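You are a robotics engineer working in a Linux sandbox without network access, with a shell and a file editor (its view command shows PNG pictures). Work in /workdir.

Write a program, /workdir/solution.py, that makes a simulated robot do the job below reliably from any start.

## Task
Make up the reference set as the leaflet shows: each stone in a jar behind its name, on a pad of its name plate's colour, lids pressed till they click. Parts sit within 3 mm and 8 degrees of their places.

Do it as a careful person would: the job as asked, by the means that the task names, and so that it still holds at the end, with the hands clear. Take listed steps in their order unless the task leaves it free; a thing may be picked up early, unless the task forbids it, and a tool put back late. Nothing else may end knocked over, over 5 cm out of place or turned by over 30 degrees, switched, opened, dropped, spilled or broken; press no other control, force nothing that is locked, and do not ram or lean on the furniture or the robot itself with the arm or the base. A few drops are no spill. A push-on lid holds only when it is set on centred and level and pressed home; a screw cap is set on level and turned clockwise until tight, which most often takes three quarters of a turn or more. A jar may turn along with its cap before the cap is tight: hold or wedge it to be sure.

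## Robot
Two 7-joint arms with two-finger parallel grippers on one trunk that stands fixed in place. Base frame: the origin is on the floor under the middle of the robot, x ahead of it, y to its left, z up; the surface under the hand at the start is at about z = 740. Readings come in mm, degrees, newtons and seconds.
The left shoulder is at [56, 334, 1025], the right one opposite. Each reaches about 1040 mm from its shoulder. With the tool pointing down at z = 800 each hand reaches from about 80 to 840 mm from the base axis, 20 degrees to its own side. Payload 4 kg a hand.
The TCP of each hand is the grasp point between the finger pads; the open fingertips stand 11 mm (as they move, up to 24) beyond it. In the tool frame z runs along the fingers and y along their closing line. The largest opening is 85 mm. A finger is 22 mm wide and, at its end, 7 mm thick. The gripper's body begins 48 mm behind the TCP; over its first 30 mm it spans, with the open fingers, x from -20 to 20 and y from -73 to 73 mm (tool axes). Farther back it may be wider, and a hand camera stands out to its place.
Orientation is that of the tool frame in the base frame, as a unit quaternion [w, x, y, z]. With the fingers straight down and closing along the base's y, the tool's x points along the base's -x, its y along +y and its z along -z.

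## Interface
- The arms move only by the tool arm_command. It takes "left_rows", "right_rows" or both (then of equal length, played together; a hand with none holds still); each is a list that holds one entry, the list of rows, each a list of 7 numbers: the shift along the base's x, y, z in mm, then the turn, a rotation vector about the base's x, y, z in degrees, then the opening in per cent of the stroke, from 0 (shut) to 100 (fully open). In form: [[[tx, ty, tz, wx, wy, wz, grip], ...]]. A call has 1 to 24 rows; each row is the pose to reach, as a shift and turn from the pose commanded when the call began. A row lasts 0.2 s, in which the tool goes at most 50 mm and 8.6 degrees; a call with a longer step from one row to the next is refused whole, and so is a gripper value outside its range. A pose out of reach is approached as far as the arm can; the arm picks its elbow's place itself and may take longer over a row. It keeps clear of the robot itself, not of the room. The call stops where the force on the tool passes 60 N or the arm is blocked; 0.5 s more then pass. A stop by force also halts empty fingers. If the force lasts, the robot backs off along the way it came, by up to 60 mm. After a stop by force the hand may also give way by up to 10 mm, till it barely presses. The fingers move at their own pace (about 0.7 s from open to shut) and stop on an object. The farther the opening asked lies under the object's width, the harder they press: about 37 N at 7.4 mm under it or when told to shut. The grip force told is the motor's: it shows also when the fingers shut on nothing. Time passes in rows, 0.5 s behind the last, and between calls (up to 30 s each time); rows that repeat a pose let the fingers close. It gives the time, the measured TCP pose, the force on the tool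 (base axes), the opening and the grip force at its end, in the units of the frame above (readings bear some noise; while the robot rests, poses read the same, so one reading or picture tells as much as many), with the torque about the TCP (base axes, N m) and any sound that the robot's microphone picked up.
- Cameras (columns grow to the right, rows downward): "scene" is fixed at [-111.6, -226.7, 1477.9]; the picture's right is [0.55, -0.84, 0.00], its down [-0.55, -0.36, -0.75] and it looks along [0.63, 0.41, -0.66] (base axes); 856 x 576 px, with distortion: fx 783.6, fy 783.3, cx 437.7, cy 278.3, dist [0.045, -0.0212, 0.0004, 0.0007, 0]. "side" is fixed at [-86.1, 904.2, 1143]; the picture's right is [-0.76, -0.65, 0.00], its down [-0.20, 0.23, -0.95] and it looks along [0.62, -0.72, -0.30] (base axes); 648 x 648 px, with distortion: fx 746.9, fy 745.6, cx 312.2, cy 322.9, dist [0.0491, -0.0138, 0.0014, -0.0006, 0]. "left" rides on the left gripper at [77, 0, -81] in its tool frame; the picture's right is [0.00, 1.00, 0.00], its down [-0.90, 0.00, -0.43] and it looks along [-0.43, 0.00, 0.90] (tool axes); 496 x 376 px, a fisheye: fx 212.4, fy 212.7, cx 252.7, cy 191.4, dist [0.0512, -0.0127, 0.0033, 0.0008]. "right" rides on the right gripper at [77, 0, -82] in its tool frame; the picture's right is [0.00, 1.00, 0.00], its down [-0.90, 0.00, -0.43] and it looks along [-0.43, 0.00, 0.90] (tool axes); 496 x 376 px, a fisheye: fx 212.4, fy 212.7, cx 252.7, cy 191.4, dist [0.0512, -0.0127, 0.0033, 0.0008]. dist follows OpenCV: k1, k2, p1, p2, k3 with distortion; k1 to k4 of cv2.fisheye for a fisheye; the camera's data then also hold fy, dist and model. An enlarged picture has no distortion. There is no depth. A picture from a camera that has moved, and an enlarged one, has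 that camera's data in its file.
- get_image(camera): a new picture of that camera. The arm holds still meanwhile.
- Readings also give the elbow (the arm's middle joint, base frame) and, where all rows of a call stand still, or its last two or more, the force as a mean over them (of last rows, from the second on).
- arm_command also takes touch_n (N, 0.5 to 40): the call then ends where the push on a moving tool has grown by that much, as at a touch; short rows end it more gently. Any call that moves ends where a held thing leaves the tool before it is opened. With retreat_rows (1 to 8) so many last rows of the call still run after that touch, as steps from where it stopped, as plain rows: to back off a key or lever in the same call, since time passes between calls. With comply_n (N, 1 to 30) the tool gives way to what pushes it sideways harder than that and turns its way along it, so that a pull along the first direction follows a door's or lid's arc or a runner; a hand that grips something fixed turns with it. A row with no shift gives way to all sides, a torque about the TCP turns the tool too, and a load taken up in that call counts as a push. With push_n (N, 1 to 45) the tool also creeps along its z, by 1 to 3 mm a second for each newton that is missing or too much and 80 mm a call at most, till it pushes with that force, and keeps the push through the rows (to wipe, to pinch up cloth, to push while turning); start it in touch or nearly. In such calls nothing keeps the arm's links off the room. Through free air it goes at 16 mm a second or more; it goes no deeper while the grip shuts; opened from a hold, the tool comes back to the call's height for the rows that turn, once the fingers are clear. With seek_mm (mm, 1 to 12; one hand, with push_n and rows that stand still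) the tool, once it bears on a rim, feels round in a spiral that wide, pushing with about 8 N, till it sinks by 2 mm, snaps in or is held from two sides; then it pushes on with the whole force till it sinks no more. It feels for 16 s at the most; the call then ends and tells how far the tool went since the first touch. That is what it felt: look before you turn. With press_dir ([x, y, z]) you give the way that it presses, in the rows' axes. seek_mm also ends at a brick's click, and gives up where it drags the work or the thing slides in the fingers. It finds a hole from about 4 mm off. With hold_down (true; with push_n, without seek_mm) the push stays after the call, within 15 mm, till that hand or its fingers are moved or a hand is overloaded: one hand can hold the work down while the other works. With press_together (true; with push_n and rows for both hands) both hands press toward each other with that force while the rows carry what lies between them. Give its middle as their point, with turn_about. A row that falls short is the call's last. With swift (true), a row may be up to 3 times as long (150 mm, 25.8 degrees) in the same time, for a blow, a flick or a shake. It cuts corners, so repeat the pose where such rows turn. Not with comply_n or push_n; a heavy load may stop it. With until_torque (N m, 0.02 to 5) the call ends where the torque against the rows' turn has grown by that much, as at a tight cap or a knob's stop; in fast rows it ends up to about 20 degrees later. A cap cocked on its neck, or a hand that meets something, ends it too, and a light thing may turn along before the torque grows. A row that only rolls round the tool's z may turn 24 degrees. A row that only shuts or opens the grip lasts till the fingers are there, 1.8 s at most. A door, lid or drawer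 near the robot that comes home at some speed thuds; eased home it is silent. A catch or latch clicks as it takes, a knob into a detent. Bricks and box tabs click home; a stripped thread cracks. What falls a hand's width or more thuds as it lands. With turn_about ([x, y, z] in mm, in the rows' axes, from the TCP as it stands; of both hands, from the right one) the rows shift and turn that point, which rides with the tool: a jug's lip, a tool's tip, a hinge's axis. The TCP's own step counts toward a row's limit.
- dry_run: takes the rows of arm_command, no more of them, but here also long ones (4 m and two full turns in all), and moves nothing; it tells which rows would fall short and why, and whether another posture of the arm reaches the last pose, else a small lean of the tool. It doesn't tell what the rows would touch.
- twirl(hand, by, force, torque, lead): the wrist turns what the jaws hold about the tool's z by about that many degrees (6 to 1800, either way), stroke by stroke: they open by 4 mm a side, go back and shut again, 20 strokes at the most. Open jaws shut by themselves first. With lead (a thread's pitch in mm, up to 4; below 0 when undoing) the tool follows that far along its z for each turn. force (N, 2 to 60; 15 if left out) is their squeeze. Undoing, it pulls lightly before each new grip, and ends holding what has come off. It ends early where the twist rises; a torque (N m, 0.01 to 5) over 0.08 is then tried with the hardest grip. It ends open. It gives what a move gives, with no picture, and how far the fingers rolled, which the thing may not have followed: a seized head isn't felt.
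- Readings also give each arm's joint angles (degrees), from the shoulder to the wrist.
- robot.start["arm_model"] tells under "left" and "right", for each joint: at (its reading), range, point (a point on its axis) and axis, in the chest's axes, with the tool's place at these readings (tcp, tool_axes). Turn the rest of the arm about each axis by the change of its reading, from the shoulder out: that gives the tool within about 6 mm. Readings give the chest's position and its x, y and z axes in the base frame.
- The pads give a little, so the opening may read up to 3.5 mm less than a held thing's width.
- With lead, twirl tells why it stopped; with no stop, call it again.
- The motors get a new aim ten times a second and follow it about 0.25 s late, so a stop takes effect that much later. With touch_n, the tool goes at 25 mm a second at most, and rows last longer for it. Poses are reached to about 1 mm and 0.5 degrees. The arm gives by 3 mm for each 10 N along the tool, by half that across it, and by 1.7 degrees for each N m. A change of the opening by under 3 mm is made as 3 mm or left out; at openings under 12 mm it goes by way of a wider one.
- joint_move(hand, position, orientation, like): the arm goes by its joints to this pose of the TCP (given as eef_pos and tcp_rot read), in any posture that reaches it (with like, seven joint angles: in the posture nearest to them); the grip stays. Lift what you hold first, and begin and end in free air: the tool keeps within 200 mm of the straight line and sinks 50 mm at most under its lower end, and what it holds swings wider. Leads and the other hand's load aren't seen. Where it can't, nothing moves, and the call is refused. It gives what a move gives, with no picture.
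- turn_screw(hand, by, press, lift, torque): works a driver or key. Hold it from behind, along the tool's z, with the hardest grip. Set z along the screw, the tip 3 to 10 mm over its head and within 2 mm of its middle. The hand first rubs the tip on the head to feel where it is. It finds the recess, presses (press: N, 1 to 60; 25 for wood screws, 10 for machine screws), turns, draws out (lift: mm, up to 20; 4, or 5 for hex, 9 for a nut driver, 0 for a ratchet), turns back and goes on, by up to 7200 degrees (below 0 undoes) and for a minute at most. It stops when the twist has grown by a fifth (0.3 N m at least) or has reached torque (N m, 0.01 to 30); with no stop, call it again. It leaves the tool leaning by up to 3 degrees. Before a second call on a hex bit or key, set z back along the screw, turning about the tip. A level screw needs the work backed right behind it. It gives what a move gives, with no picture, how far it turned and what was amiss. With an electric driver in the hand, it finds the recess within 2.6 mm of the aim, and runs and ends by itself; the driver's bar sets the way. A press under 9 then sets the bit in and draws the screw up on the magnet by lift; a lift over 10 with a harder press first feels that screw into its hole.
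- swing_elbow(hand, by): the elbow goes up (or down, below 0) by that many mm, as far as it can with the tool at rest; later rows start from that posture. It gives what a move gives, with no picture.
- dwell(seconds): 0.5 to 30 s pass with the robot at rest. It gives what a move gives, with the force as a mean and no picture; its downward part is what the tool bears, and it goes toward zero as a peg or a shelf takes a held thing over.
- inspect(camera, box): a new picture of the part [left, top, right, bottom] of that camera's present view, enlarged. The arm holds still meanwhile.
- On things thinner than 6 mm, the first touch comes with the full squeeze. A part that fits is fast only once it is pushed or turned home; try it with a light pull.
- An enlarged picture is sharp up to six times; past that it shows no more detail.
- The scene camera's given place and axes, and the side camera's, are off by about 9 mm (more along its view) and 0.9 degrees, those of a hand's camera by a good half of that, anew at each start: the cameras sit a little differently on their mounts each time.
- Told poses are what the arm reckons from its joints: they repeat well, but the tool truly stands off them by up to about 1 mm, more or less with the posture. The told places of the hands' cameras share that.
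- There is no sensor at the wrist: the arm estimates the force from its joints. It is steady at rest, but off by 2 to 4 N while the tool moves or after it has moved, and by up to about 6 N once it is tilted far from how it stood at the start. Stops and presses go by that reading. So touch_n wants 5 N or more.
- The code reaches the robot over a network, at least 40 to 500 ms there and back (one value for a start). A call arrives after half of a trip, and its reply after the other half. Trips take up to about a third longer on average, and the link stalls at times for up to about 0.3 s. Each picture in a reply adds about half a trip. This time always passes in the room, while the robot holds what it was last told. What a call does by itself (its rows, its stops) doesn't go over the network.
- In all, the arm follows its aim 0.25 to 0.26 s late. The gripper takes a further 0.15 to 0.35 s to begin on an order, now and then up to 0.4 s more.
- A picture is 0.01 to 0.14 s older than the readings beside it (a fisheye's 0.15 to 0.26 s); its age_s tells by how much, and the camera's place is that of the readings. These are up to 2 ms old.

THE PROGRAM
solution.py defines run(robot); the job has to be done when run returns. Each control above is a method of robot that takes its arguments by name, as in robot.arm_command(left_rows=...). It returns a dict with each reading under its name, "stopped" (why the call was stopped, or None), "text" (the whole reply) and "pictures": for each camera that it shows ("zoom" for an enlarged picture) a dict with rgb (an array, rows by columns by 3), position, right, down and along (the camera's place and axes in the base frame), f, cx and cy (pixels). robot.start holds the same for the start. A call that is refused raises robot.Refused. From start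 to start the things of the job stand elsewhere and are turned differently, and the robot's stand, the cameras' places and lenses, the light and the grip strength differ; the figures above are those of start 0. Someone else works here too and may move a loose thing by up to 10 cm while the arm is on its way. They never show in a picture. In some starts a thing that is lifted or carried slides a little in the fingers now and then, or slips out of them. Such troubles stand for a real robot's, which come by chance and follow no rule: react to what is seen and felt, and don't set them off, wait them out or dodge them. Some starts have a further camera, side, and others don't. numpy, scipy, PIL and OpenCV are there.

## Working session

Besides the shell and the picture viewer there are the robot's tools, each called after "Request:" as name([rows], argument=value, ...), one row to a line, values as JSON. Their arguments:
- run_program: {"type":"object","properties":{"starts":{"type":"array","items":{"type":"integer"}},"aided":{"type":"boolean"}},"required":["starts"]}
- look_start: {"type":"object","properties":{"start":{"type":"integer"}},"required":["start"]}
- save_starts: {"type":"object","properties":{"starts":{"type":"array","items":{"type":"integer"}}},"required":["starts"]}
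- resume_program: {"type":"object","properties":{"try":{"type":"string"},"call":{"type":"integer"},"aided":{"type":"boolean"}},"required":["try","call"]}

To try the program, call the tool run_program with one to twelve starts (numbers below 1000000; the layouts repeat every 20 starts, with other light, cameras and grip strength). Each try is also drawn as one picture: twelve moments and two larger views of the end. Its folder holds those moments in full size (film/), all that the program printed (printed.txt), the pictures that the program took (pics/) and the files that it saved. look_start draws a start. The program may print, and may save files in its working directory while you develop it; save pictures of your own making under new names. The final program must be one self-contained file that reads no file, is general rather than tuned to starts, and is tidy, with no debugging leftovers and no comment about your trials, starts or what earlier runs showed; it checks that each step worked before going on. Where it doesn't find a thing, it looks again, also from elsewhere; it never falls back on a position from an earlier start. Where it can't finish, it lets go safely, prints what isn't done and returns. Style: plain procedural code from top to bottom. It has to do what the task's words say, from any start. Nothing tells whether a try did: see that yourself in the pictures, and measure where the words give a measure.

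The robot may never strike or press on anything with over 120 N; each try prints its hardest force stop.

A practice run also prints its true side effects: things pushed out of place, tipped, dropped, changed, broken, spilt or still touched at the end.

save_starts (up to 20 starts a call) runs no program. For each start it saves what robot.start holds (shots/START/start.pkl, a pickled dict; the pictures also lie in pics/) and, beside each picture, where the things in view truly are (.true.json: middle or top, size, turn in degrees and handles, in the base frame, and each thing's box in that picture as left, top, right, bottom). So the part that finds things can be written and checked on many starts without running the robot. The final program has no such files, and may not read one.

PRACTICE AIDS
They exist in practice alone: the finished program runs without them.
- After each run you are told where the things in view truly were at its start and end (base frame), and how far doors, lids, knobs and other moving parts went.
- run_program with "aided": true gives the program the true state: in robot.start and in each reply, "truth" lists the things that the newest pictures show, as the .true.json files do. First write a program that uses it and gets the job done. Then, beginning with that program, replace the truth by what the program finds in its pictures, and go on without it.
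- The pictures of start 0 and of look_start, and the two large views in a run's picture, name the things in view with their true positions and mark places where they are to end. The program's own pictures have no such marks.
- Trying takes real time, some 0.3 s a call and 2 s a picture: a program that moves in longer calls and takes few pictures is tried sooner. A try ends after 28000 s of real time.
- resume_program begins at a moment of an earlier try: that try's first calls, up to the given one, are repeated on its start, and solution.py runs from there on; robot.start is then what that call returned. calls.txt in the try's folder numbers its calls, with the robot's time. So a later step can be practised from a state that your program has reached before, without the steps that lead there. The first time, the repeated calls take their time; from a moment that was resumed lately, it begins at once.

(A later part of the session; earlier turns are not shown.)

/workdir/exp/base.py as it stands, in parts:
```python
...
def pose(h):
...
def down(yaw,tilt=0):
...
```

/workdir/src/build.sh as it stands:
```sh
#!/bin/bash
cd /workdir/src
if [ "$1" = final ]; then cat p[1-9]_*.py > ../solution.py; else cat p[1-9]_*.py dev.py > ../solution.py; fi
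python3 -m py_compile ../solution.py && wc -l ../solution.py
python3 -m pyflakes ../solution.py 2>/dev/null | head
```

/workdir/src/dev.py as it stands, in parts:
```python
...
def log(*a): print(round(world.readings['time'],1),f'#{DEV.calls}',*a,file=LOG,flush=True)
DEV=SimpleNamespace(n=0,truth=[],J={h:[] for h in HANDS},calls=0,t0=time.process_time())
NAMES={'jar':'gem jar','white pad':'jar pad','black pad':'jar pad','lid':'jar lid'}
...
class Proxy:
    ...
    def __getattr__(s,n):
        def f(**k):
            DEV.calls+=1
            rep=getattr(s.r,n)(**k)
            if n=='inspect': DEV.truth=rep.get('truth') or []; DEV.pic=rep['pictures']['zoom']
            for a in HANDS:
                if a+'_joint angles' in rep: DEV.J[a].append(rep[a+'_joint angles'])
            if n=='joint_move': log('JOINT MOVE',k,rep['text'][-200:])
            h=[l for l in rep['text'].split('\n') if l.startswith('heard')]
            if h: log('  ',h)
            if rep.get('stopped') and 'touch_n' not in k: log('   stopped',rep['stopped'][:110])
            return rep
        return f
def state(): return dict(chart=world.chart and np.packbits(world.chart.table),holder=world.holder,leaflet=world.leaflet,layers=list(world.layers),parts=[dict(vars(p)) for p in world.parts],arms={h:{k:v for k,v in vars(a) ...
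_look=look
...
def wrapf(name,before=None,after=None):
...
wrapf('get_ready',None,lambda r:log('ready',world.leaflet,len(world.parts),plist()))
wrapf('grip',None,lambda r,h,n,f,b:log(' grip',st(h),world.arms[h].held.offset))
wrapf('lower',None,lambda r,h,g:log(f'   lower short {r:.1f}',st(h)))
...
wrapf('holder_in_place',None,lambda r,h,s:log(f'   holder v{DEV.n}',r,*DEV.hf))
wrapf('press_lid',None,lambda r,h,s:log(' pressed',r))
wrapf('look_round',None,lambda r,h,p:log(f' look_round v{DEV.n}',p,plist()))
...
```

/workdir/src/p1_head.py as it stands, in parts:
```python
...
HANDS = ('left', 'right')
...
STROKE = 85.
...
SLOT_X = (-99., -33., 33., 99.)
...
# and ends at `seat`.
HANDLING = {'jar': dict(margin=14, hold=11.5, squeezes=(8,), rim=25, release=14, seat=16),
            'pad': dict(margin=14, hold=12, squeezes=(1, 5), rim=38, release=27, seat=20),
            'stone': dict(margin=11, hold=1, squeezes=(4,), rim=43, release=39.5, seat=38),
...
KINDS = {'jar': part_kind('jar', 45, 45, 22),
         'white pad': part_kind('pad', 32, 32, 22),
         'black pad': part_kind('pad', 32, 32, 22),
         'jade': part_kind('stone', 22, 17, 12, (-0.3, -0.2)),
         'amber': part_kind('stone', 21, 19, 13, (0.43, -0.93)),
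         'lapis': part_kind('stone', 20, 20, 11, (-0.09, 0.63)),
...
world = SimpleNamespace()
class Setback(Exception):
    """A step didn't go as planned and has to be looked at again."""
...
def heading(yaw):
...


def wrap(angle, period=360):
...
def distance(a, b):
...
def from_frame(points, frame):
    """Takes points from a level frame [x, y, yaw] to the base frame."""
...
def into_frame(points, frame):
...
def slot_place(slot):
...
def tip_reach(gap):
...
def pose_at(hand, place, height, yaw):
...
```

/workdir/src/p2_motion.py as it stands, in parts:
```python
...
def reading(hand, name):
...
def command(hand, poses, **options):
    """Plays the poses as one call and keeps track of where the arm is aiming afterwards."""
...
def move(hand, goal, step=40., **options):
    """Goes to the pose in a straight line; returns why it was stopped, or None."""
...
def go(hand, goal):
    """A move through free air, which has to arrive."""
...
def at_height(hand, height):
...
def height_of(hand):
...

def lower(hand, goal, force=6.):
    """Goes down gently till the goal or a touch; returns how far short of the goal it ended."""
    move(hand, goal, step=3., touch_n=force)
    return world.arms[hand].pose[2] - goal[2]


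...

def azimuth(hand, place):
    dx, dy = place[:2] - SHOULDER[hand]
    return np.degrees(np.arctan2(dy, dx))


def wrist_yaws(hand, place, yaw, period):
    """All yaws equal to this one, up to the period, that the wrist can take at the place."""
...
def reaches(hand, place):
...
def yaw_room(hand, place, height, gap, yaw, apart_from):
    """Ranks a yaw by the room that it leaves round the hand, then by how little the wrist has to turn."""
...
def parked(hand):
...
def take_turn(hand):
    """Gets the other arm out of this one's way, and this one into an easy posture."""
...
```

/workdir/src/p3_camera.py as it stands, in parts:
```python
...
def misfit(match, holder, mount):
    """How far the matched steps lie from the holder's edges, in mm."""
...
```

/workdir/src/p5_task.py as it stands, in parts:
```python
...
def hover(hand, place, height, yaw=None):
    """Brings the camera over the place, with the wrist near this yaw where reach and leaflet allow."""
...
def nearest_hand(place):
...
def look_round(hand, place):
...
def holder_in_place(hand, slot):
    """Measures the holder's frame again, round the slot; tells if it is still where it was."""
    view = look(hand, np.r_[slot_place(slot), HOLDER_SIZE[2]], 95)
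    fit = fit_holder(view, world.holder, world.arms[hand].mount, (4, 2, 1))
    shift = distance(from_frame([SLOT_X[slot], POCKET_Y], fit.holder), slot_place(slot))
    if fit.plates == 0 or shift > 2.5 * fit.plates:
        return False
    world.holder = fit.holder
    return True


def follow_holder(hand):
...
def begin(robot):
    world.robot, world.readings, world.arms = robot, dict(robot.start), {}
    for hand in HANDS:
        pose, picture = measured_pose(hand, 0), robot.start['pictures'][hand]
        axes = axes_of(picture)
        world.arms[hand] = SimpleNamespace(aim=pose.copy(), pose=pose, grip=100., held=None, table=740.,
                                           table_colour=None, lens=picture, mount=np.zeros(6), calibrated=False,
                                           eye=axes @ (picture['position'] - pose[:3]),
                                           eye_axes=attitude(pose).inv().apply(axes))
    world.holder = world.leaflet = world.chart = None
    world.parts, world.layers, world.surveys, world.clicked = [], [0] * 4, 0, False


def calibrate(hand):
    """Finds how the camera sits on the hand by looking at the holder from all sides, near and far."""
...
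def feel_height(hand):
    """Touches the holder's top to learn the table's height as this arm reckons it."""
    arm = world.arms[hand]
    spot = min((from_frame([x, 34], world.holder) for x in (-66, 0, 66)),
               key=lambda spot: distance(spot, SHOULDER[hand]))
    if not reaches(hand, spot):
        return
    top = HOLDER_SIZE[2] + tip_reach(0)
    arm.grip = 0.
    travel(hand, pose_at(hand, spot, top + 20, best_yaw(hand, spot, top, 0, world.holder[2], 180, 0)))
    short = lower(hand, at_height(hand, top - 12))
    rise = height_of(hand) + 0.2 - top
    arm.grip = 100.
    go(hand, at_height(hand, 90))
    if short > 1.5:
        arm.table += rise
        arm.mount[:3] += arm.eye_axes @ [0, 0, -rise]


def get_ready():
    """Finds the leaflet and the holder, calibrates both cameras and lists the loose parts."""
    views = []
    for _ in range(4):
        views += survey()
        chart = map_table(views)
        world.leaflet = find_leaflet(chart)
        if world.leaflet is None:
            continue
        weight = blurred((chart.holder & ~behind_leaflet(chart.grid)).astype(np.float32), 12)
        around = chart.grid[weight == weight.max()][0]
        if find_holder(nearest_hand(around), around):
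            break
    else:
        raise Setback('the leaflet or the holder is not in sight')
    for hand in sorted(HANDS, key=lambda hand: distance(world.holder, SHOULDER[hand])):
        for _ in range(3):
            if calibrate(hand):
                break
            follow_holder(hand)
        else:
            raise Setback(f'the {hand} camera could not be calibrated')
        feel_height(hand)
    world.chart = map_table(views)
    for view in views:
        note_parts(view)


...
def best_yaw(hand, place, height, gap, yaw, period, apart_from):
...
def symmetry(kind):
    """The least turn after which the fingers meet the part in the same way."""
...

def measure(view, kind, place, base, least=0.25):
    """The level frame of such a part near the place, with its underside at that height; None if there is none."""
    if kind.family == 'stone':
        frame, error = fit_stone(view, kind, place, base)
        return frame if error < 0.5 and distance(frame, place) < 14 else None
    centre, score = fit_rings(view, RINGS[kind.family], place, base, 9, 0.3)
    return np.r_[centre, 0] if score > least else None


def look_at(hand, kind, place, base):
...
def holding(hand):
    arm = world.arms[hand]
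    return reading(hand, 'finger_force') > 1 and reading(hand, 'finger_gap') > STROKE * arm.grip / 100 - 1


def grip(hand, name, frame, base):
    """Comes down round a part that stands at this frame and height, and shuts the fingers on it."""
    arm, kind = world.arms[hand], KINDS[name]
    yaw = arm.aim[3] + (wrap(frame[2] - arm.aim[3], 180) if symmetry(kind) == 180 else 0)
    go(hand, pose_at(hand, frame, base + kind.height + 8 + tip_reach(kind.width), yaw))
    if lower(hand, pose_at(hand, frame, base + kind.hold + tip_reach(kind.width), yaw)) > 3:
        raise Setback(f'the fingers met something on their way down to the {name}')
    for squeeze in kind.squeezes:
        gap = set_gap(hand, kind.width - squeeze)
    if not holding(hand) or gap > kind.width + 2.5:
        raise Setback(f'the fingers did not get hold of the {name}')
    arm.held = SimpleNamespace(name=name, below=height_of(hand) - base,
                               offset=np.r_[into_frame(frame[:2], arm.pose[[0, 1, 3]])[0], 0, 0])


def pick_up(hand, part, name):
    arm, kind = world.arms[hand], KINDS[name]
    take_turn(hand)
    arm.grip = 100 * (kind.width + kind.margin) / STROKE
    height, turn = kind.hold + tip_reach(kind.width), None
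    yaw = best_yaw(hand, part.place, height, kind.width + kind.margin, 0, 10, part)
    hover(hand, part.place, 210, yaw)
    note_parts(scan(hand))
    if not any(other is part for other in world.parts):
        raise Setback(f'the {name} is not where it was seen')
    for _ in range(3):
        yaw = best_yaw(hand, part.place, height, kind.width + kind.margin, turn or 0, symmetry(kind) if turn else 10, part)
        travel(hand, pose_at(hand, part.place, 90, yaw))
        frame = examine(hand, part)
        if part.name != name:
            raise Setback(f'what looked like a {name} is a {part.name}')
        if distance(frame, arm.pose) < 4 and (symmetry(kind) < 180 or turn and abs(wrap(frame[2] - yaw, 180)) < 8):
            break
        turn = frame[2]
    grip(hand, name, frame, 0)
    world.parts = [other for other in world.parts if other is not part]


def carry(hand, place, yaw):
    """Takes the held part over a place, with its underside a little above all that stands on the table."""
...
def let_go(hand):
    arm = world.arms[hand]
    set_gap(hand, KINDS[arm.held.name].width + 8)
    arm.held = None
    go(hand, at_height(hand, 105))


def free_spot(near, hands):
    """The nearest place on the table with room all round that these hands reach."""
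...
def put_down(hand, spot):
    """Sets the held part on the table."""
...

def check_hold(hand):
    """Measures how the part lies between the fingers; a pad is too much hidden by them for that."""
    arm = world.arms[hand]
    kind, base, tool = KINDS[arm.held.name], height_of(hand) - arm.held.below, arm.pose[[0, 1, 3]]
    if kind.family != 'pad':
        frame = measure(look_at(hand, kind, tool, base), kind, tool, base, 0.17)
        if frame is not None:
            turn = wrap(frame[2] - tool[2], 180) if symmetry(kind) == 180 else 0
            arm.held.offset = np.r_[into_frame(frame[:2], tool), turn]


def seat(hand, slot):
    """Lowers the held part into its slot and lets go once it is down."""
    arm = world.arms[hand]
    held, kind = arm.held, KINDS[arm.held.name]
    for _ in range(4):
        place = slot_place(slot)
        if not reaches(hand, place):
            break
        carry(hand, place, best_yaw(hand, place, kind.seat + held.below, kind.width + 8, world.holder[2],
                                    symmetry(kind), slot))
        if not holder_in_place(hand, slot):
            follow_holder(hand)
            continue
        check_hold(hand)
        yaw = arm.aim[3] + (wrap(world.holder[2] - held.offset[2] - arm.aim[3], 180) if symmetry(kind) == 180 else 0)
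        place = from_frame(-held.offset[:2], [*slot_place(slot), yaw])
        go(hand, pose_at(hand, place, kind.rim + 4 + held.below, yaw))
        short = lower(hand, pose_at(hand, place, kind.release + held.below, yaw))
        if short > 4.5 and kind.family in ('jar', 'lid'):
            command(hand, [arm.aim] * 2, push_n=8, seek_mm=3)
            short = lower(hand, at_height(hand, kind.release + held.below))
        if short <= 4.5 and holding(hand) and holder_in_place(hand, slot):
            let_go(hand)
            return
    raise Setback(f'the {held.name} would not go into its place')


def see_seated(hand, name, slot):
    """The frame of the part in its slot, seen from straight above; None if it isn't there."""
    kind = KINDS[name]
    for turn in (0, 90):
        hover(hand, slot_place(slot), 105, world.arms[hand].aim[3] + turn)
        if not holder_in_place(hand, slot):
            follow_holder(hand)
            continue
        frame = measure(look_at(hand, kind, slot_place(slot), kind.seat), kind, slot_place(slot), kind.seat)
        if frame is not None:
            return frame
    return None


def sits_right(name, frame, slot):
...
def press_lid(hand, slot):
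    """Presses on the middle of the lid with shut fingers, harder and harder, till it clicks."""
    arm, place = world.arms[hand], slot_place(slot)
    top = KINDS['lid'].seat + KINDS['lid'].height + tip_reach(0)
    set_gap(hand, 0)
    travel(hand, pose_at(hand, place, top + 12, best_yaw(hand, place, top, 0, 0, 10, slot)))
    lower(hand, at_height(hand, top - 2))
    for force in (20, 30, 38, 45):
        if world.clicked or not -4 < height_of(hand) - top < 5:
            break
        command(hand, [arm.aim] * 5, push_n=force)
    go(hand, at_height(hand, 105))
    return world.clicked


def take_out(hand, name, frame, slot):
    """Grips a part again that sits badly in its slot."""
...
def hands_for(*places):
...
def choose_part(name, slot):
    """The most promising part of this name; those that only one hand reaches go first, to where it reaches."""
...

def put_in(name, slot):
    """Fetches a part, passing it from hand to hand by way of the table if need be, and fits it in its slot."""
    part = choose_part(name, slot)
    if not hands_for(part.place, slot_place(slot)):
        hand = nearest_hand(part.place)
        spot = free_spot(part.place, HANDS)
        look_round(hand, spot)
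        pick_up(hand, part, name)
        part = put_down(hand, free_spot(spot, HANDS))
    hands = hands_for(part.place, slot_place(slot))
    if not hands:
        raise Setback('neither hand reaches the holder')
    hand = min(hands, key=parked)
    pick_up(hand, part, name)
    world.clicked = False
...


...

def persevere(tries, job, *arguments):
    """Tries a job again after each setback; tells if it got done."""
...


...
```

```bash
cd /workdir/src; python3 - <<'E'
s=open('p1_head.py').read()
s=s.replace("dict(margin=14, hold=11.5, squeezes=(8,), rim=25","dict(margin=14, hold=9, squeezes=(8,), rim=25").replace("hold=12, squeezes=(1, 5), rim=38, release=27","hold=9, squeezes=(1, 4), rim=38, release=30")
open('p1_head.py','w').write(s)
s=open('p2_motion.py').read()
a=s.index("def lower"); b=s.index("def azimuth")
s=s[:a]+'''def lower(hand, goal):
    """Goes down gently till the goal or a touch that lasts; returns how far short of the goal it ended."""
    arm = world.arms[hand]
    for _ in range(4):
        before = arm.pose[2]
        move(hand, goal, step=3., touch_n=6.)
        if arm.pose[2] - goal[2] < 3 or before - arm.pose[2] < 0.8:
            break
    return arm.pose[2] - goal[2]


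def set_gap(hand, gap):
    """Moves the fingers. A soft part may quiver between them and halt them, and then the order is repeated."""
    arm = world.arms[hand]
    arm.grip = float(np.clip(100 * gap / STROKE, 0, 100))
    for _ in range(4):
        if not command(hand, [arm.aim] * 3)['stopped']:
            break
    return reading(hand, 'finger_gap')


'''+s[b:]
open('p2_motion.py','w').write(s)

s=open('p5_task.py').read()
s=s.replace('''    if fit.plates == 0 or shift > 2.5 * fit.plates:
        return False
    world.holder = fit.holder
    return True
''','''    if fit.plates == 0:
        return (np.abs(misfit(fit.match, world.holder, world.arms[hand].mount)) < 1.2).sum() > 70
    if shift < 2.5 * fit.plates:
        world.holder = fit.holder
    return shift < 2.5 * fit.plates
''')
s=s.replace("    rise = height_of(hand) + 0.2 - top\n","    rise = height_of(hand) - top\n").replace("    if short > 1.5:\n        arm.table","    if short > 1.5 and abs(rise) > 2:\n        arm.table")
s=s.replace("base, least=0.25):","base, least=0.225):")
s=s.replace("reading(hand, 'finger_force') > 1 and reading(hand, 'finger_gap') > STROKE * arm.grip / 100 - 1","reading(hand, 'finger_force') > 0.6 and reading(hand, 'finger_gap') > STROKE * arm.grip / 100 - 1.5")
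a=s.index("def grip("); b=s.index("def pick_up")
s=s[:a]+'''def grip(hand, name, frame, base):
    """Comes down round a part that stands at this frame and height, and shuts the fingers on it."""
    arm, kind = world.arms[hand], KINDS[name]
    opening = STROKE * arm.grip / 100
    yaw = arm.aim[3] + (wrap(frame[2] - arm.aim[3], 180) if symmetry(kind) == 180 else 0)
    go(hand, pose_at(hand, frame, base + kind.height + 8 + tip_reach(kind.width), yaw))
    if lower(hand, pose_at(hand, frame, base + kind.hold + tip_reach(kind.width), yaw)) > 3:
        raise Setback(f'the fingers met something on their way down to the {name}')
    gaps = [set_gap(hand, kind.width - squeeze) for squeeze in kind.squeezes + kind.squeezes[-1:]]
    if not holding(hand) or gaps[-1] > kind.width + 2.5 or abs(gaps[-1] - gaps[-2]) > 1.3:
        set_gap(hand, opening)
        raise Setback(f'the fingers did not get a steady hold of the {name}')
    arm.held = SimpleNamespace(name=name, below=height_of(hand) - base,
                               offset=np.array([into_frame(frame[:2], arm.pose[[0, 1, 3]])[0], 0]))


'''+s[b:]
s=s.replace('''    height, turn = kind.hold + tip_reach(kind.width), None
    yaw = best_yaw(hand, part.place, height, kind.width + kind.margin, 0, 10, part)
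    hover(hand, part.place, 210, yaw)
''','''    height, gap = kind.hold + tip_reach(kind.width), kind.width + kind.margin
    hover(hand, part.place, 210, best_yaw(hand, part.place, height, gap, 0, 10, part))
''')
s=s.replace('''    for _ in range(3):
        yaw = best_yaw(hand, part.place, height, kind.width + kind.margin, turn or 0, symmetry(kind) if turn else 10, part)
''','''    yaw = best_yaw(hand, part.place, height, gap, 0, 10, part)
    for _ in range(3):
''')
s=s.replace('''        if distance(frame, arm.pose) < 4 and (symmetry(kind) < 180 or turn and abs(wrap(frame[2] - yaw, 180)) < 8):
            break
        turn = frame[2]
''','''        yaw = best_yaw(hand, part.place, height, gap, frame[2], symmetry(kind), part)
        if distance(frame, arm.pose) < 4 and abs(yaw - arm.aim[3]) < 12:
            break
''')
a=s.index("def check_hold"); b=s.index("def see_seated")
s=s[:a]+'''def check_hold(hand):
    """Measures where a jar or lid lies between the fingers; they hide too much of the smaller parts for that."""
    arm = world.arms[hand]
    kind, base, tool = KINDS[arm.held.name], height_of(hand) - arm.held.below, arm.pose[[0, 1, 3]]
    if kind.family in ('jar', 'lid'):
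        frame = measure(look_at(hand, kind, tool, base), kind, tool, base, 0.18)
        if frame is not None:
            arm.held.offset = into_frame(frame[:2], tool)


def slot_yaw(hand, kind, slot):
    """The yaw for working in a slot: with room for the fingers, and the name plates in the camera's sight."""
    place, height = slot_place(slot), kind.seat + kind.hold + tip_reach(kind.width)
    in_sight = world.holder[2] + 90 - 40 * np.sign(SLOT_X[slot])
    return max(wrist_yaws(hand, place, world.holder[2], symmetry(kind)),
               key=lambda yaw: yaw_room(hand, place, height, kind.width + 8, yaw, slot) + 4 * heading(yaw - in_sight)[0])


def seat(hand, slot):
    """Lowers the held part into its slot and lets go once it is down."""
    arm = world.arms[hand]
    held, kind = arm.held, KINDS[arm.held.name]
    for _ in range(3):
        if not reaches(hand, slot_place(slot)):
            break
        carry(hand, slot_place(slot), slot_yaw(hand, kind, slot))
        if not holder_in_place(hand, slot):
            follow_holder(hand)
            continue
        check_hold(hand)
        yaw = arm.aim[3] + wrap(world.holder[2] - arm.aim[3], symmetry(kind))
        place = from_frame(-held.offset, [*slot_place(slot), yaw])
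        go(hand, pose_at(hand, place, kind.rim + 4 + held.below, yaw))
        short = lower(hand, pose_at(hand, place, kind.release + held.below, yaw))
        if 4.5 < short < kind.rim - kind.release + 2 and holding(hand) and kind.family in ('jar', 'lid'):
            command(hand, [arm.aim] * 2, push_n=8, seek_mm=3)
            short = lower(hand, at_height(hand, kind.release + held.below))
        if not holding(hand) or short <= 4.5 and holder_in_place(hand, slot):
            let_go(hand)
            return
    raise Setback(f'the {held.name} would not go into its place')


'''+s[b:]
s=s.replace('''    lower(hand, at_height(hand, top - 2))
    for force in (20, 30, 38, 45):
        if world.clicked or not -4 < height_of(hand) - top < 5:
            break
''','''    short = lower(hand, at_height(hand, top - 3.5))
    for force in (20, 30, 38, 45):
        if world.clicked or not 1.2 < short < 8:
            break
''')
a=s.index("def put_in"); b=s.index("def persevere")
s=s[:a]+'''def fetch(name, slot):
    """Picks up a part with a hand that reaches the slot, passing it over by way of the table if need be."""
    part = choose_part(name, slot)
    if not hands_for(part.place, slot_place(slot)):
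        hand = nearest_hand(part.place)
        spot = free_spot(part.place, HANDS)
        look_round(hand, spot)
        pick_up(hand, part, name)
        part = put_down(hand, free_spot(spot, HANDS))
    hands = hands_for(part.place, slot_place(slot))
    if not hands:
        raise Setback('neither hand reaches the holder')
    hand = min(hands, key=parked)
    pick_up(hand, part, name)
    return hand


def put_in(name, slot):
    """Fits a part in its slot and makes sure of it. One that got away may have fallen into place by itself."""
    hand, frame = min(hands_for(slot_place(slot)) or HANDS, key=parked), None
    if name in world.missing:
        take_turn(hand)
        frame = see_seated(hand, name, slot)
    world.clicked = False
    if frame is None:
        hand = fetch(name, slot)
        seat(hand, slot)
        frame = see_seated(hand, name, slot)
    for _ in range(4):
        if frame is None:
            break
        if press_lid(hand, slot) if name == 'lid' else sits_right(name, frame, slot):
            world.layers[slot] += 1
            return
        take_out(hand, name, frame, slot)
        seat(hand, slot)
        frame = see_seated(hand, name, slot)
    world.missing.add(name)
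    look_round(hand, slot_place(slot))
    raise Setback(f'the {name} is not in its place')


def recover():
    """After a setback: sets down what a hand still holds, backs off and looks at where it happened."""
    for hand in HANDS:
        arm = world.arms[hand]
        place = arm.pose[:2].copy()
        if arm.held:
            set_gap(hand, STROKE * arm.grip / 100)
            if holding(hand):
                put_down(hand, free_spot(place, [hand]))
                continue
            world.missing.add(arm.held.name)
            let_go(hand)
        elif height_of(hand) < 85:
            go(hand, at_height(hand, 105))
        else:
            continue
        if world.chart:
            look_round(hand, place)


'''+s[b:]
s=s.replace("    go(hand, at_height(hand, 105))\n\n\ndef free_spot","    go(hand, at_height(hand, max(105, height_of(hand))))\n\n\ndef free_spot")
s=s.replace("world.parts, world.layers, world.surveys, world.clicked = [], [0] * 4, 0, False","world.parts, world.missing, world.layers, world.surveys, world.clicked = [], set(), [0] * 4, 0, False")
open('p5_task.py','w').write(s)
s=open('dev.py').read()
s=s.replace("def state(): return dict(","def state(): return dict(missing=set(world.missing),")
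s=s.replace("r,h,n,f,b:log(' grip'","r,h,n,f,b:log(' grip'").replace("wrapf('press_lid'","wrapf('recover',lambda:log(' recover',*[(h,a.pose,a.held and a.held.name) for h,a in world.arms.items() if not parked(h)]))\nwrapf('press_lid'")
s=s.replace("            h=[l for l in rep['text']","            if 'seek_mm' in k: log('   SEEK',[l[:90] for l in rep['text'].split('\\n') if 'first touch' in l])\n            h=[l for l in rep['text']")
s=s.replace("    odd=[","    if tag in('look_round','see_seated') and world.missing: log('    truth',[(t['name'][:9],t['centre'],t['tilt']) for t in DEV.truth if any(NAMES.get(m,m) in t['name'] for m in world.missing) and distance(t['centre'],centre)<150])\n    odd=[")
open('dev.py','w').write(s)
E
./build.sh
cat > ../ev.sh <<'E'
#!/bin/bash
for d in /workdir/runs/$1_start*; do echo "#### ${d##*/} $(grep -h 'end cpu' $d/log.txt)"; grep -E "CRASH|Error|calibrate.*False|Setback|TILTED|JOINT|SEEK|thud|TAKE|survey [1-9]|not done|holder v.*False|pressed False|passed its" $d/log.txt | cut -c1-${2:-150} | sed 's/PRINT Setback//' | awk '{k=$0; sub(/^[^ ]* [^ ]* /,"",k); if(k==p){n++}else{print}; p=k}' | head -${3:-14}; done
E
chmod +x ../ev.sh
```

```text
1357 ../solution.py
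```

Request:
run_program(starts=[20,22,23,24,25,26,27,28,29,37], aided=true)

```text
start 20: the program ran to its end; ended at 793 s after 529 calls; force stops 0; side effects: none; picture: runs/020_start20/film.png
truly, at the start (base frame, mm): jar holder middle [422.0, 216.0, 752.0], turned -122.0 degrees; gem jar middle [441.0, 443.0, 751.0], turned -95.0 degrees; jar pad middle [577.0, 220.0, 751.0], turned 5.0 degrees; jade stone middle [525.0, -59.0, 746.0], turned -58.0 degrees; gem jar middle [469.0, 545.0, 751.0], turned -93.0 degrees; jar pad middle [615.0, 357.0, 751.0], turned -90.0 degrees; amber stone middle [584.0, 145.0, 746.0], turned 90.0 degrees; gem jar middle [514.0, 413.0, 751.0], turned -88.0 degrees; jar pad middle [640.0, 138.0, 751.0], turned -22.0 degrees; lapis stone middle [430.0, 38.0, 745.0], turned -47.0 degrees; gem jar middle [577.0, 540.0, 751.0], turned -103.0 degrees; jar pad middle [573.0, 298.0, 751.0], turned -121.0 degrees; agate stone middle [470.0, -31.0, 746.0], turned 6.0 degrees; jar lid middle [400.0, -41.0, 752.0], turned -128.0 degrees; jar lid middle [680.0, -113.0, 752.0], turned -65.0 degrees; jar lid middle [588.0, -79.0, 752.0], turned -84.0 degrees
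truly, at the end (base frame, mm): jar holder middle [422.0, 216.0, 752.0], turned -122.0 degrees; gem jar middle [448.0, 239.0, 767.0], turned -116.0 degrees; jar pad middle [483.0, 295.0, 771.0], turned 155.0 degrees; jade stone middle [483.0, 295.0, 784.0], turned -121.0 degrees; gem jar middle [413.0, 182.0, 767.0], turned 16.0 degrees; jar pad middle [380.0, 126.0, 771.0], turned -98.0 degrees; amber stone middle [448.0, 238.0, 784.0], turned 60.0 degrees; gem jar middle [483.0, 295.0, 767.0], turned -109.0 degrees; jar pad middle [414.0, 182.0, 771.0], turned -161.0 degrees; lapis stone middle [415.0, 183.0, 783.0], turned 133.0 degrees; gem jar middle [379.0, 127.0, 767.0], turned 85.0 degrees; jar pad middle [448.0, 238.0, 771.0], turned -135.0 degrees; agate stone middle [379.0, 128.0, 784.0], turned -122.0 degrees; jar lid middle [413.0, 182.0, 784.0], turned -162.0 degrees; jar lid middle [448.0, 239.0, 784.0], turned 13.0 degrees; jar lid middle [379.0, 127.0, 784.0], turned -86.0 degrees
[4, 4, 4, 4] setbacks 2

start 22: the program ran to its end; ended at 876 s after 555 calls; force stops 0; side effects: none; picture: runs/020_start22/film.png
truly, at the start (base frame, mm): jar holder middle [529.0, 70.0, 752.0], turned -85.0 degrees; gem jar middle [491.0, 278.0, 751.0], turned -69.0 degrees; jar pad middle [623.0, 115.0, 751.0], turned 49.0 degrees; jade stone middle [536.0, -213.0, 746.0], turned -120.0 degrees; gem jar middle [393.0, 288.0, 751.0], turned -92.0 degrees; jar pad middle [644.0, 171.0, 751.0], turned -102.0 degrees; amber stone middle [533.0, -158.0, 746.0], turned -82.0 degrees; gem jar middle [579.0, 277.0, 751.0], turned 147.0 degrees; jar pad middle [642.0, -52.0, 751.0], turned -99.0 degrees; lapis stone middle [430.0, -35.0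, 745.0], turned -14.0 degrees; gem jar middle [544.0, 371.0, 751.0], turned -126.0 degrees; jar pad middle [621.0, 57.0, 751.0], turned -92.0 degrees; agate stone middle [561.0, -121.0, 746.0], turned 6.0 degrees; jar lid middle [420.0, -118.0, 752.0], turned -113.0 degrees; jar lid middle [575.0, -289.0, 752.0], turned -109.0 degrees; jar lid middle [622.0, -198.0, 752.0], turned -79.0 degrees
truly, at the end (base frame, mm): jar holder middle [529.0, 70.0, 752.0], turned -85.0 degrees; gem jar middle [537.0, 104.0, 767.0], turned -54.0 degrees; jar pad middle [531.0, 170.0, 771.0], turned 33.0 degrees; jade stone middle [532.0, 170.0, 784.0], turned -85.0 degrees; gem jar middle [547.0, -28.0, 767.0], turned -128.0 degrees; jar pad middle [537.0, 104.0, 771.0], turned -102.0 degrees; amber stone middle [538.0, 103.0, 784.0], turned -85.0 degrees; gem jar middle [531.0, 170.0, 767.0], turned 151.0 degrees; jar pad middle [543.0, 38.0, 771.0], turned 172.0 degrees; lapis stone middle [544.0, 38.0, 783.0], turned 39.0 degrees; gem jar middle [543.0, 38.0, 767.0], turned 54.0 degrees; jar pad middle [547.0, -28.0, 771.0], turned -120.0 degrees; agate stone middle [547.0, -27.0, 784.0], turned -85.0 degrees; jar lid middle [547.0, -28.0, 784.0], turned 122.0 degrees; jar lid middle [543.0, 38.0, 784.0], turned -104.0 degrees; jar lid middle [537.0, 104.0, 784.0], turned -75.0 degrees
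[4, 4, 4, 4] setbacks 2

start 23: the program ran to its end; ended at 699 s after 492 calls; force stops 0; side effects: none; picture: runs/020_start23/film.png
truly, at the start (base frame, mm): jar holder middle [631.0, 209.0, 752.0], turned -90.0 degrees; gem jar middle [498.0, 328.0, 751.0], turned -64.0 degrees; jar pad middle [712.0, 290.0, 751.0], turned 101.0 degrees; jade stone middle [691.0, 24.0, 746.0], turned -119.0 degrees; gem jar middle [523.0, 496.0, 751.0], turned -111.0 degrees; jar pad middle [709.0, 405.0, 751.0], turned -77.0 degrees; amber stone middle [525.0, 178.0, 746.0], turned -75.0 degrees; gem jar middle [642.0, 434.0, 751.0], turned 152.0 degrees; jar pad middle [725.0, 148.0, 751.0], turned -91.0 degrees; lapis stone middle [648.0, -3.0, 745.0], turned -38.0 degrees; gem jar middle [727.0, 536.0, 751.0], turned -86.0 degrees; jar pad middle [720.0, 215.0, 751.0], turned -56.0 degrees; agate stone middle [528.0, 5.0, 746.0], turned -6.0 degrees; jar lid middle [472.0, 9.0, 752.0], turned -88.0 degrees; jar lid middle [606.0, -76.0, 752.0], turned 96.0 degrees; jar lid middle [715.0, -58.0, 752.0], turned -65.0 degrees
truly, at the end (base frame, mm): jar holder middle [631.0, 209.0, 752.0], turned -90.0 degrees; gem jar middle [641.0, 241.0, 767.0], turned -53.0 degrees; jar pad middle [641.0, 175.0, 771.0], turned 77.0 degrees; jade stone middle [640.0, 308.0, 784.0], turned -90.0 degrees; gem jar middle [641.0, 175.0, 767.0], turned -112.0 degrees; jar pad middle [640.0, 109.0, 771.0], turned -170.0 degrees; amber stone middle [642.0, 242.0, 784.0], turned -90.0 degrees; gem jar middle [640.0, 308.0, 767.0], turned 152.0 degrees; jar pad middle [639.0, 308.0, 771.0], turned -89.0 degrees; lapis stone middle [641.0, 175.0, 783.0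], turned -133.0 degrees; gem jar middle [641.0, 109.0, 767.0], turned 34.0 degrees; jar pad middle [641.0, 241.0, 771.0], turned -43.0 degrees; agate stone middle [641.0, 110.0, 784.0], turned 89.0 degrees; jar lid middle [640.0, 308.0, 784.0], turned -128.0 degrees; jar lid middle [641.0, 241.0, 784.0], turned 76.0 degrees; jar lid middle [641.0, 175.0, 784.0], turned -85.0 degrees
[4, 4, 4, 3] setbacks 9

start 24: the program ran to its end; ended at 517 s after 303 calls; force stops 0; side effects: none; picture: runs/020_start24/film.png
truly, at the start (base frame, mm): jar holder middle [460.0, 191.0, 752.0], turned 13.0 degrees; gem jar middle [510.0, 338.0, 751.0], turned -82.0 degrees; jar pad middle [645.0, 162.0, 751.0], turned -175.0 degrees; jade stone middle [638.0, -80.0, 746.0], turned -113.0 degrees; gem jar middle [465.0, 441.0, 751.0], turned -72.0 degrees; jar pad middle [650.0, 268.0, 751.0], turned -33.0 degrees; amber stone middle [508.0, 52.0, 746.0], turned -66.0 degrees; gem jar middle [662.0, 342.0, 751.0], turned -74.0 degrees; jar pad middle [675.0, 21.0, 751.0], turned 25.0 degrees; lapis stone middle [465.0, -51.0, 745.0], turned -56.0 degrees; gem jar middle [656.0, 444.0, 751.0], turned -114.0 degrees; jar pad middle [675.0, 89.0, 751.0], turned -101.0 degrees; agate stone middle [594.0, -36.0, 746.0], turned 18.0 degrees; jar lid middle [494.0, -174.0, 752.0], turned -81.0 degrees; jar lid middle [617.0, -204.0, 752.0], turned -73.0 degrees; jar lid middle [695.0, -160.0, 752.0], turned -102.0 degrees
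truly, at the end (base frame, mm): jar holder middle [460.0, 191.0, 752.0], turned 13.0 degrees; gem jar middle [362.0, 179.0, 767.0], turned 20.0 degrees; jar pad middle [362.0, 178.0, 771.0], turned -70.0 degrees; jade stone middle [638.0, -80.0, 746.0], turned -113.0 degrees; gem jar middle [427.0, 194.0, 767.0], turned 40.0 degrees; jar pad middle [427.0, 193.0, 771.0], turned 62.0 degrees; amber stone middle [508.0, 52.0, 746.0], turned -66.0 degrees; gem jar middle [491.0, 208.0, 767.0], turned -61.0 degrees; jar pad middle [675.0, 21.0, 751.0], turned 25.0 degrees; lapis stone middle [465.0, -51.0, 745.0], turned -56.0 degrees; gem jar middle [555.0, 224.0, 767.0], turned -101.0 degrees; jar pad middle [675.0, 89.0, 751.0], turned -101.0 degrees; agate stone middle [594.0, -36.0, 746.0], turned 18.0 degrees; jar lid middle [494.0, -174.0, 752.0], turned -81.0 degrees; jar lid middle [617.0, -204.0, 752.0], turned -73.0 degrees; jar lid middle [695.0, -160.0, 752.0], turned -102.0 degrees
[2, 2, 1, 1] setbacks 16

start 25: the program ran to its end; ended at 675 s after 476 calls; force stops 0; side effects: none; picture: runs/020_start25/film.png
truly, at the start (base frame, mm): jar holder middle [483.0, 92.0, 752.0], turned 167.0 degrees; gem jar middle [554.0, 257.0, 751.0], turned 22.0 degrees; jar pad middle [617.0, 245.0, 751.0], turned -90.0 degrees; jade stone middle [624.0, -145.0, 746.0], turned -89.0 degrees; gem jar middle [476.0, 350.0, 751.0], turned -90.0 degrees; jar pad middle [679.0, 187.0, 751.0], turned -99.0 degrees; amber stone middle [580.0, -46.0, 746.0], turned -57.0 degrees; gem jar middle [558.0, 343.0, 751.0], turned 177.0 degrees; jar pad middle [671.0, 29.0, 751.0], turned -100.0 degrees; lapis stone middle [582.0, -94.0, 745.0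], turned -28.0 degrees; gem jar middle [678.0, 401.0, 751.0], turned -87.0 degrees; jar pad middle [669.0, 85.0, 751.0], turned 154.0 degrees; agate stone middle [535.0, -20.0, 746.0], turned -27.0 degrees; jar lid middle [474.0, -114.0, 752.0], turned -91.0 degrees; jar lid middle [556.0, -244.0, 752.0], turned -81.0 degrees; jar lid middle [699.0, -133.0, 752.0], turned -111.0 degrees
truly, at the end (base frame, mm): jar holder middle [483.0, 92.0, 752.0], turned 167.0 degrees; gem jar middle [577.0, 60.0, 767.0], turned -20.0 degrees; jar pad middle [577.0, 59.0, 771.0], turned 54.0 degrees; jade stone middle [577.0, 59.0, 784.0], turned -13.0 degrees; gem jar middle [450.0, 90.0, 767.0], turned 97.0 degrees; jar pad middle [385.0, 105.0, 771.0], turned -103.0 degrees; amber stone middle [513.0, 74.0, 784.0], turned -14.0 degrees; gem jar middle [513.0, 75.0, 767.0], turned 144.0 degrees; jar pad middle [449.0, 90.0, 771.0], turned 37.0 degrees; lapis stone middle [449.0, 90.0, 783.0], turned -158.0 degrees; gem jar middle [385.0, 105.0, 767.0], turned -90.0 degrees; jar pad middle [513.0, 74.0, 771.0], turned 67.0 degrees; agate stone middle [385.0, 105.0, 784.0], turned -14.0 degrees; jar lid middle [450.0, 90.0, 784.0], turned 166.0 degrees; jar lid middle [385.0, 105.0, 784.0], turned -83.0 degrees; jar lid middle [577.0, 60.0, 784.0], turned 26.0 degrees
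[4, 4, 4, 4] setbacks 0

start 26: the program ran to its end; ended at 672 s after 487 calls; force stops 0; side effects: none; picture: runs/020_start26/film.png
truly, at the start (base frame, mm): jar holder middle [380.0, 147.0, 752.0], turned -85.0 degrees; gem jar middle [535.0, 216.0, 751.0], turned -105.0 degrees; jar pad middle [615.0, 191.0, 751.0], turned -108.0 degrees; jade stone middle [624.0, -56.0, 746.0], turned 73.0 degrees; gem jar middle [358.0, 360.0, 751.0], turned -111.0 degrees; jar pad middle [659.0, 283.0, 751.0], turned -86.0 degrees; amber stone middle [368.0, -39.0, 746.0], turned -100.0 degrees; gem jar middle [568.0, 319.0, 751.0], turned -175.0 degrees; jar pad middle [628.0, 44.0, 751.0], turned -78.0 degrees; lapis stone middle [483.0, 43.0, 745.0], turned -77.0 degrees; gem jar middle [533.0, 399.0, 751.0], turned -81.0 degrees; jar pad middle [536.0, 110.0, 751.0], turned -147.0 degrees; agate stone middle [435.0, -73.0, 746.0], turned 10.0 degrees; jar lid middle [493.0, -204.0, 752.0], turned -87.0 degrees; jar lid middle [626.0, -199.0, 752.0], turned -87.0 degrees; jar lid middle [609.0, -134.0, 752.0], turned -91.0 degrees
truly, at the end (base frame, mm): jar holder middle [380.0, 147.0, 752.0], turned -85.0 degrees; gem jar middle [388.0, 181.0, 767.0], turned -90.0 degrees; jar pad middle [382.0, 247.0, 771.0], turned -114.0 degrees; jade stone middle [383.0, 246.0, 784.0], turned 94.0 degrees; gem jar middle [382.0, 246.0, 767.0], turned -106.0 degrees; jar pad middle [387.0, 180.0, 771.0], turned -72.0 degrees; amber stone middle [386.0, 181.0, 784.0], turned -86.0 degrees; gem jar middle [393.0, 115.0, 767.0], turned -171.0 degrees; jar pad middle [393.0, 114.0, 771.0], turned -116.0 degrees; lapis stone middle [392.0,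 114.0, 783.0], turned 138.0 degrees; gem jar middle [399.0, 49.0, 767.0], turned -75.0 degrees; jar pad middle [399.0, 48.0, 771.0], turned -141.0 degrees; agate stone middle [399.0, 48.0, 784.0], turned 94.0 degrees; jar lid middle [399.0, 49.0, 784.0], turned 148.0 degrees; jar lid middle [388.0, 181.0, 784.0], turned -122.0 degrees; jar lid middle [382.0, 246.0, 784.0], turned -16.0 degrees
[4, 4, 4, 4] setbacks 0

start 27: the program ran to its end; ended at 512 s after 303 calls; force stops 0; side effects: none; picture: runs/020_start27/film.png
truly, at the start (base frame, mm): jar holder middle [373.0, 182.0, 752.0], turned -171.0 degrees; gem jar middle [393.0, 342.0, 751.0], turned -108.0 degrees; jar pad middle [581.0, 135.0, 751.0], turned -120.0 degrees; jade stone middle [616.0, -37.0, 746.0], turned -107.0 degrees; gem jar middle [472.0, 383.0, 751.0], turned -77.0 degrees; jar pad middle [553.0, 245.0, 751.0], turned -86.0 degrees; amber stone middle [443.0, 76.0, 746.0], turned -46.0 degrees; gem jar middle [581.0, 330.0, 751.0], turned -87.0 degrees; jar pad middle [632.0, 78.0, 751.0], turned -76.0 degrees; lapis stone middle [470.0, 2.0, 745.0], turned -9.0 degrees; gem jar middle [561.0, 394.0, 751.0], turned -82.0 degrees; jar pad middle [610.0, 197.0, 751.0], turned -47.0 degrees; agate stone middle [349.0, -15.0, 746.0], turned 12.0 degrees; jar lid middle [482.0, -195.0, 752.0], turned -87.0 degrees; jar lid middle [570.0, -244.0, 752.0], turned -109.0 degrees; jar lid middle [656.0, -150.0, 752.0], turned -60.0 degrees
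truly, at the end (base frame, mm): jar holder middle [373.0, 182.0, 752.0], turned -171.0 degrees; gem jar middle [473.0, 187.0, 767.0], turned -148.0 degrees; jar pad middle [473.0, 187.0, 771.0], turned -162.0 degrees; jade stone middle [616.0, -37.0, 746.0], turned -107.0 degrees; gem jar middle [408.0, 176.0, 767.0], turned -128.0 degrees; jar pad middle [407.0, 177.0, 771.0], turned -124.0 degrees; amber stone middle [443.0, 76.0, 746.0], turned -46.0 degrees; gem jar middle [342.0, 167.0, 767.0], turned 72.0 degrees; jar pad middle [632.0, 78.0, 751.0], turned -76.0 degrees; lapis stone middle [470.0, 2.0, 745.0], turned -9.0 degrees; gem jar middle [277.0, 156.0, 767.0], turned 97.0 degrees; jar pad middle [277.0, 156.0, 771.0], turned 133.0 degrees; agate stone middle [349.0, -15.0, 746.0], turned 12.0 degrees; jar lid middle [482.0, -195.0, 752.0], turned -87.0 degrees; jar lid middle [570.0, -244.0, 752.0], turned -109.0 degrees; jar lid middle [656.0, -150.0, 752.0], turned -60.0 degrees
[2, 2, 1, 2] setbacks 8

start 28: the program ran to its end; ended at 763 s after 505 calls; force stops 0; side effects: none; picture: runs/020_start28/film.png
truly, at the start (base frame, mm): jar holder middle [468.0, 127.0, 752.0], turned 56.0 degrees; gem jar middle [407.0, 313.0, 751.0], turned -84.0 degrees; jar pad middle [617.0, 158.0, 751.0], turned -94.0 degrees; jade stone middle [434.0, -74.0, 746.0], turned -110.0 degrees; gem jar middle [495.0, 339.0, 751.0], turned -56.0 degrees; jar pad middle [621.0, 241.0, 751.0], turned -98.0 degrees; amber stone middle [508.0, -96.0, 746.0], turned -87.0 degrees; gem jar middle [588.0, 316.0, 751.0], turned -102.0 degrees; jar pad middle [624.0, 47.0, 751.0], turned -82.0 degrees; lapis stone middle [556.0, -73.0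, 745.0], turned -56.0 degrees; gem jar middle [679.0, 423.0, 751.0], turned -106.0 degrees; jar pad middle [627.0, 103.0, 751.0], turned -88.0 degrees; agate stone middle [378.0, -106.0, 746.0], turned 6.0 degrees; jar lid middle [448.0, -258.0, 752.0], turned -151.0 degrees; jar lid middle [595.0, -207.0, 752.0], turned -72.0 degrees; jar lid middle [627.0, -117.0, 752.0], turned -87.0 degrees
truly, at the end (base frame, mm): jar holder middle [429.0, 159.0, 752.0], turned 56.0 degrees; gem jar middle [366.0, 81.0, 767.0], turned 63.0 degrees; jar pad middle [366.0, 82.0, 771.0], turned -4.0 degrees; jade stone middle [366.0, 81.0, 784.0], turned -123.0 degrees; gem jar middle [402.0, 137.0, 767.0], turned -50.0 degrees; jar pad middle [402.0, 137.0, 771.0], turned -98.0 degrees; amber stone middle [402.0, 138.0, 784.0], turned -122.0 degrees; gem jar middle [439.0, 191.0, 767.0], turned 154.0 degrees; jar pad middle [438.0, 191.0, 771.0], turned 155.0 degrees; lapis stone middle [439.0, 191.0, 783.0], turned -7.0 degrees; gem jar middle [476.0, 247.0, 767.0], turned -109.0 degrees; jar pad middle [476.0, 247.0, 771.0], turned -90.0 degrees; agate stone middle [476.0, 246.0, 784.0], turned -123.0 degrees; jar lid middle [476.0, 247.0, 784.0], turned 126.0 degrees; jar lid middle [402.0, 137.0, 784.0], turned -76.0 degrees; jar lid middle [366.0, 81.0, 784.0], turned 139.0 degrees
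[4, 4, 4, 4] setbacks 0

start 29: the program ran to its end; ended at 719 s after 480 calls; force stops 0; side effects: none; picture: runs/020_start29/film.png
truly, at the start (base frame, mm): jar holder middle [490.0, 65.0, 752.0], turned -103.0 degrees; gem jar middle [464.0, 269.0, 751.0], turned -96.0 degrees; jar pad middle [632.0, 112.0, 751.0], turned -77.0 degrees; jade stone middle [555.0, -190.0, 746.0], turned 160.0 degrees; gem jar middle [395.0, 356.0, 751.0], turned -116.0 degrees; jar pad middle [633.0, 210.0, 751.0], turned -84.0 degrees; amber stone middle [459.0, -115.0, 746.0], turned -109.0 degrees; gem jar middle [583.0, 272.0, 751.0], turned -104.0 degrees; jar pad middle [618.0, 2.0, 751.0], turned -93.0 degrees; lapis stone middle [542.0, -112.0, 745.0], turned -22.0 degrees; gem jar middle [506.0, 352.0, 751.0], turned -62.0 degrees; jar pad middle [603.0, 55.0, 751.0], turned -79.0 degrees; agate stone middle [401.0, -135.0, 746.0], turned -20.0 degrees; jar lid middle [424.0, -207.0, 752.0], turned -77.0 degrees; jar lid middle [495.0, -287.0, 752.0], turned -156.0 degrees; jar lid middle [723.0, -142.0, 752.0], turned -97.0 degrees
truly, at the end (base frame, mm): jar holder middle [490.0, 65.0, 752.0], turned -103.0 degrees; gem jar middle [478.0, -33.0, 767.0], turned -101.0 degrees; jar pad middle [523.0, 160.0, 771.0], turned -93.0 degrees; jade stone middle [523.0, 160.0, 784.0], turned 76.0 degrees; gem jar middle [492.0, 31.0, 767.0], turned -119.0 degrees; jar pad middle [509.0, 96.0, 771.0], turned -89.0 degrees; amber stone middle [509.0, 96.0, 784.0], turned -105.0 degrees; gem jar middle [524.0, 160.0, 767.0], turned -117.0 degrees; jar pad middle [492.0, 30.0, 771.0], turned -180.0 degrees; lapis stone middle [492.0,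 30.0, 783.0], turned -119.0 degrees; gem jar middle [508.0, 96.0, 767.0], turned -56.0 degrees; jar pad middle [477.0, -33.0, 771.0], turned -101.0 degrees; agate stone middle [478.0, -32.0, 784.0], turned 76.0 degrees; jar lid middle [492.0, 31.0, 784.0], turned -141.0 degrees; jar lid middle [478.0, -33.0, 784.0], turned -159.0 degrees; jar lid middle [508.0, 96.0, 784.0], turned -10.0 degrees
[4, 4, 4, 4] setbacks 1

start 37: the program ran to its end; ended at 713 s after 478 calls; force stops 0; side effects: none; picture: runs/020_start37/film.png
truly, at the start (base frame, mm): jar holder middle [465.0, 115.0, 752.0], turned 179.0 degrees; gem jar middle [559.0, 252.0, 751.0], turned -84.0 degrees; jar pad middle [659.0, 235.0, 751.0], turned 152.0 degrees; jade stone middle [609.0, 28.0, 746.0], turned -119.0 degrees; gem jar middle [533.0, 371.0, 751.0], turned -63.0 degrees; jar pad middle [654.0, 290.0, 751.0], turned -99.0 degrees; amber stone middle [510.0, -7.0, 746.0], turned -95.0 degrees; gem jar middle [658.0, 358.0, 751.0], turned -135.0 degrees; jar pad middle [651.0, 85.0, 751.0], turned -102.0 degrees; lapis stone middle [577.0, -46.0, 745.0], turned 47.0 degrees; gem jar middle [660.0, 489.0, 751.0], turned -58.0 degrees; jar pad middle [639.0, 145.0, 751.0], turned -109.0 degrees; agate stone middle [489.0, 29.0, 746.0], turned -5.0 degrees; jar lid middle [421.0, -83.0, 752.0], turned -120.0 degrees; jar lid middle [562.0, -151.0, 752.0], turned -65.0 degrees; jar lid middle [652.0, -76.0, 752.0], turned -108.0 degrees
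truly, at the end (base frame, mm): jar holder middle [465.0, 115.0, 752.0], turned 179.0 degrees; gem jar middle [565.0, 103.0, 767.0], turned -125.0 degrees; jar pad middle [433.0, 105.0, 771.0], turned -38.0 degrees; jade stone middle [564.0, 103.0, 784.0], turned 178.0 degrees; gem jar middle [499.0, 104.0, 767.0], turned -93.0 degrees; jar pad middle [368.0, 106.0, 771.0], turned -105.0 degrees; amber stone middle [498.0, 103.0, 784.0], turned 178.0 degrees; gem jar middle [433.0, 105.0, 767.0], turned 53.0 degrees; jar pad middle [564.0, 103.0, 771.0], turned 15.0 degrees; lapis stone middle [433.0, 105.0, 783.0], turned -116.0 degrees; gem jar middle [367.0, 106.0, 767.0], turned -59.0 degrees; jar pad middle [498.0, 103.0, 771.0], turned -137.0 degrees; agate stone middle [367.0, 106.0, 784.0], turned 1.0 degrees; jar lid middle [499.0, 104.0, 784.0], turned -131.0 degrees; jar lid middle [367.0, 106.0, 784.0], turned -56.0 degrees; jar lid middle [433.0, 105.0, 784.0], turned 21.0 degrees
[4, 4, 4, 4] setbacks 0
```

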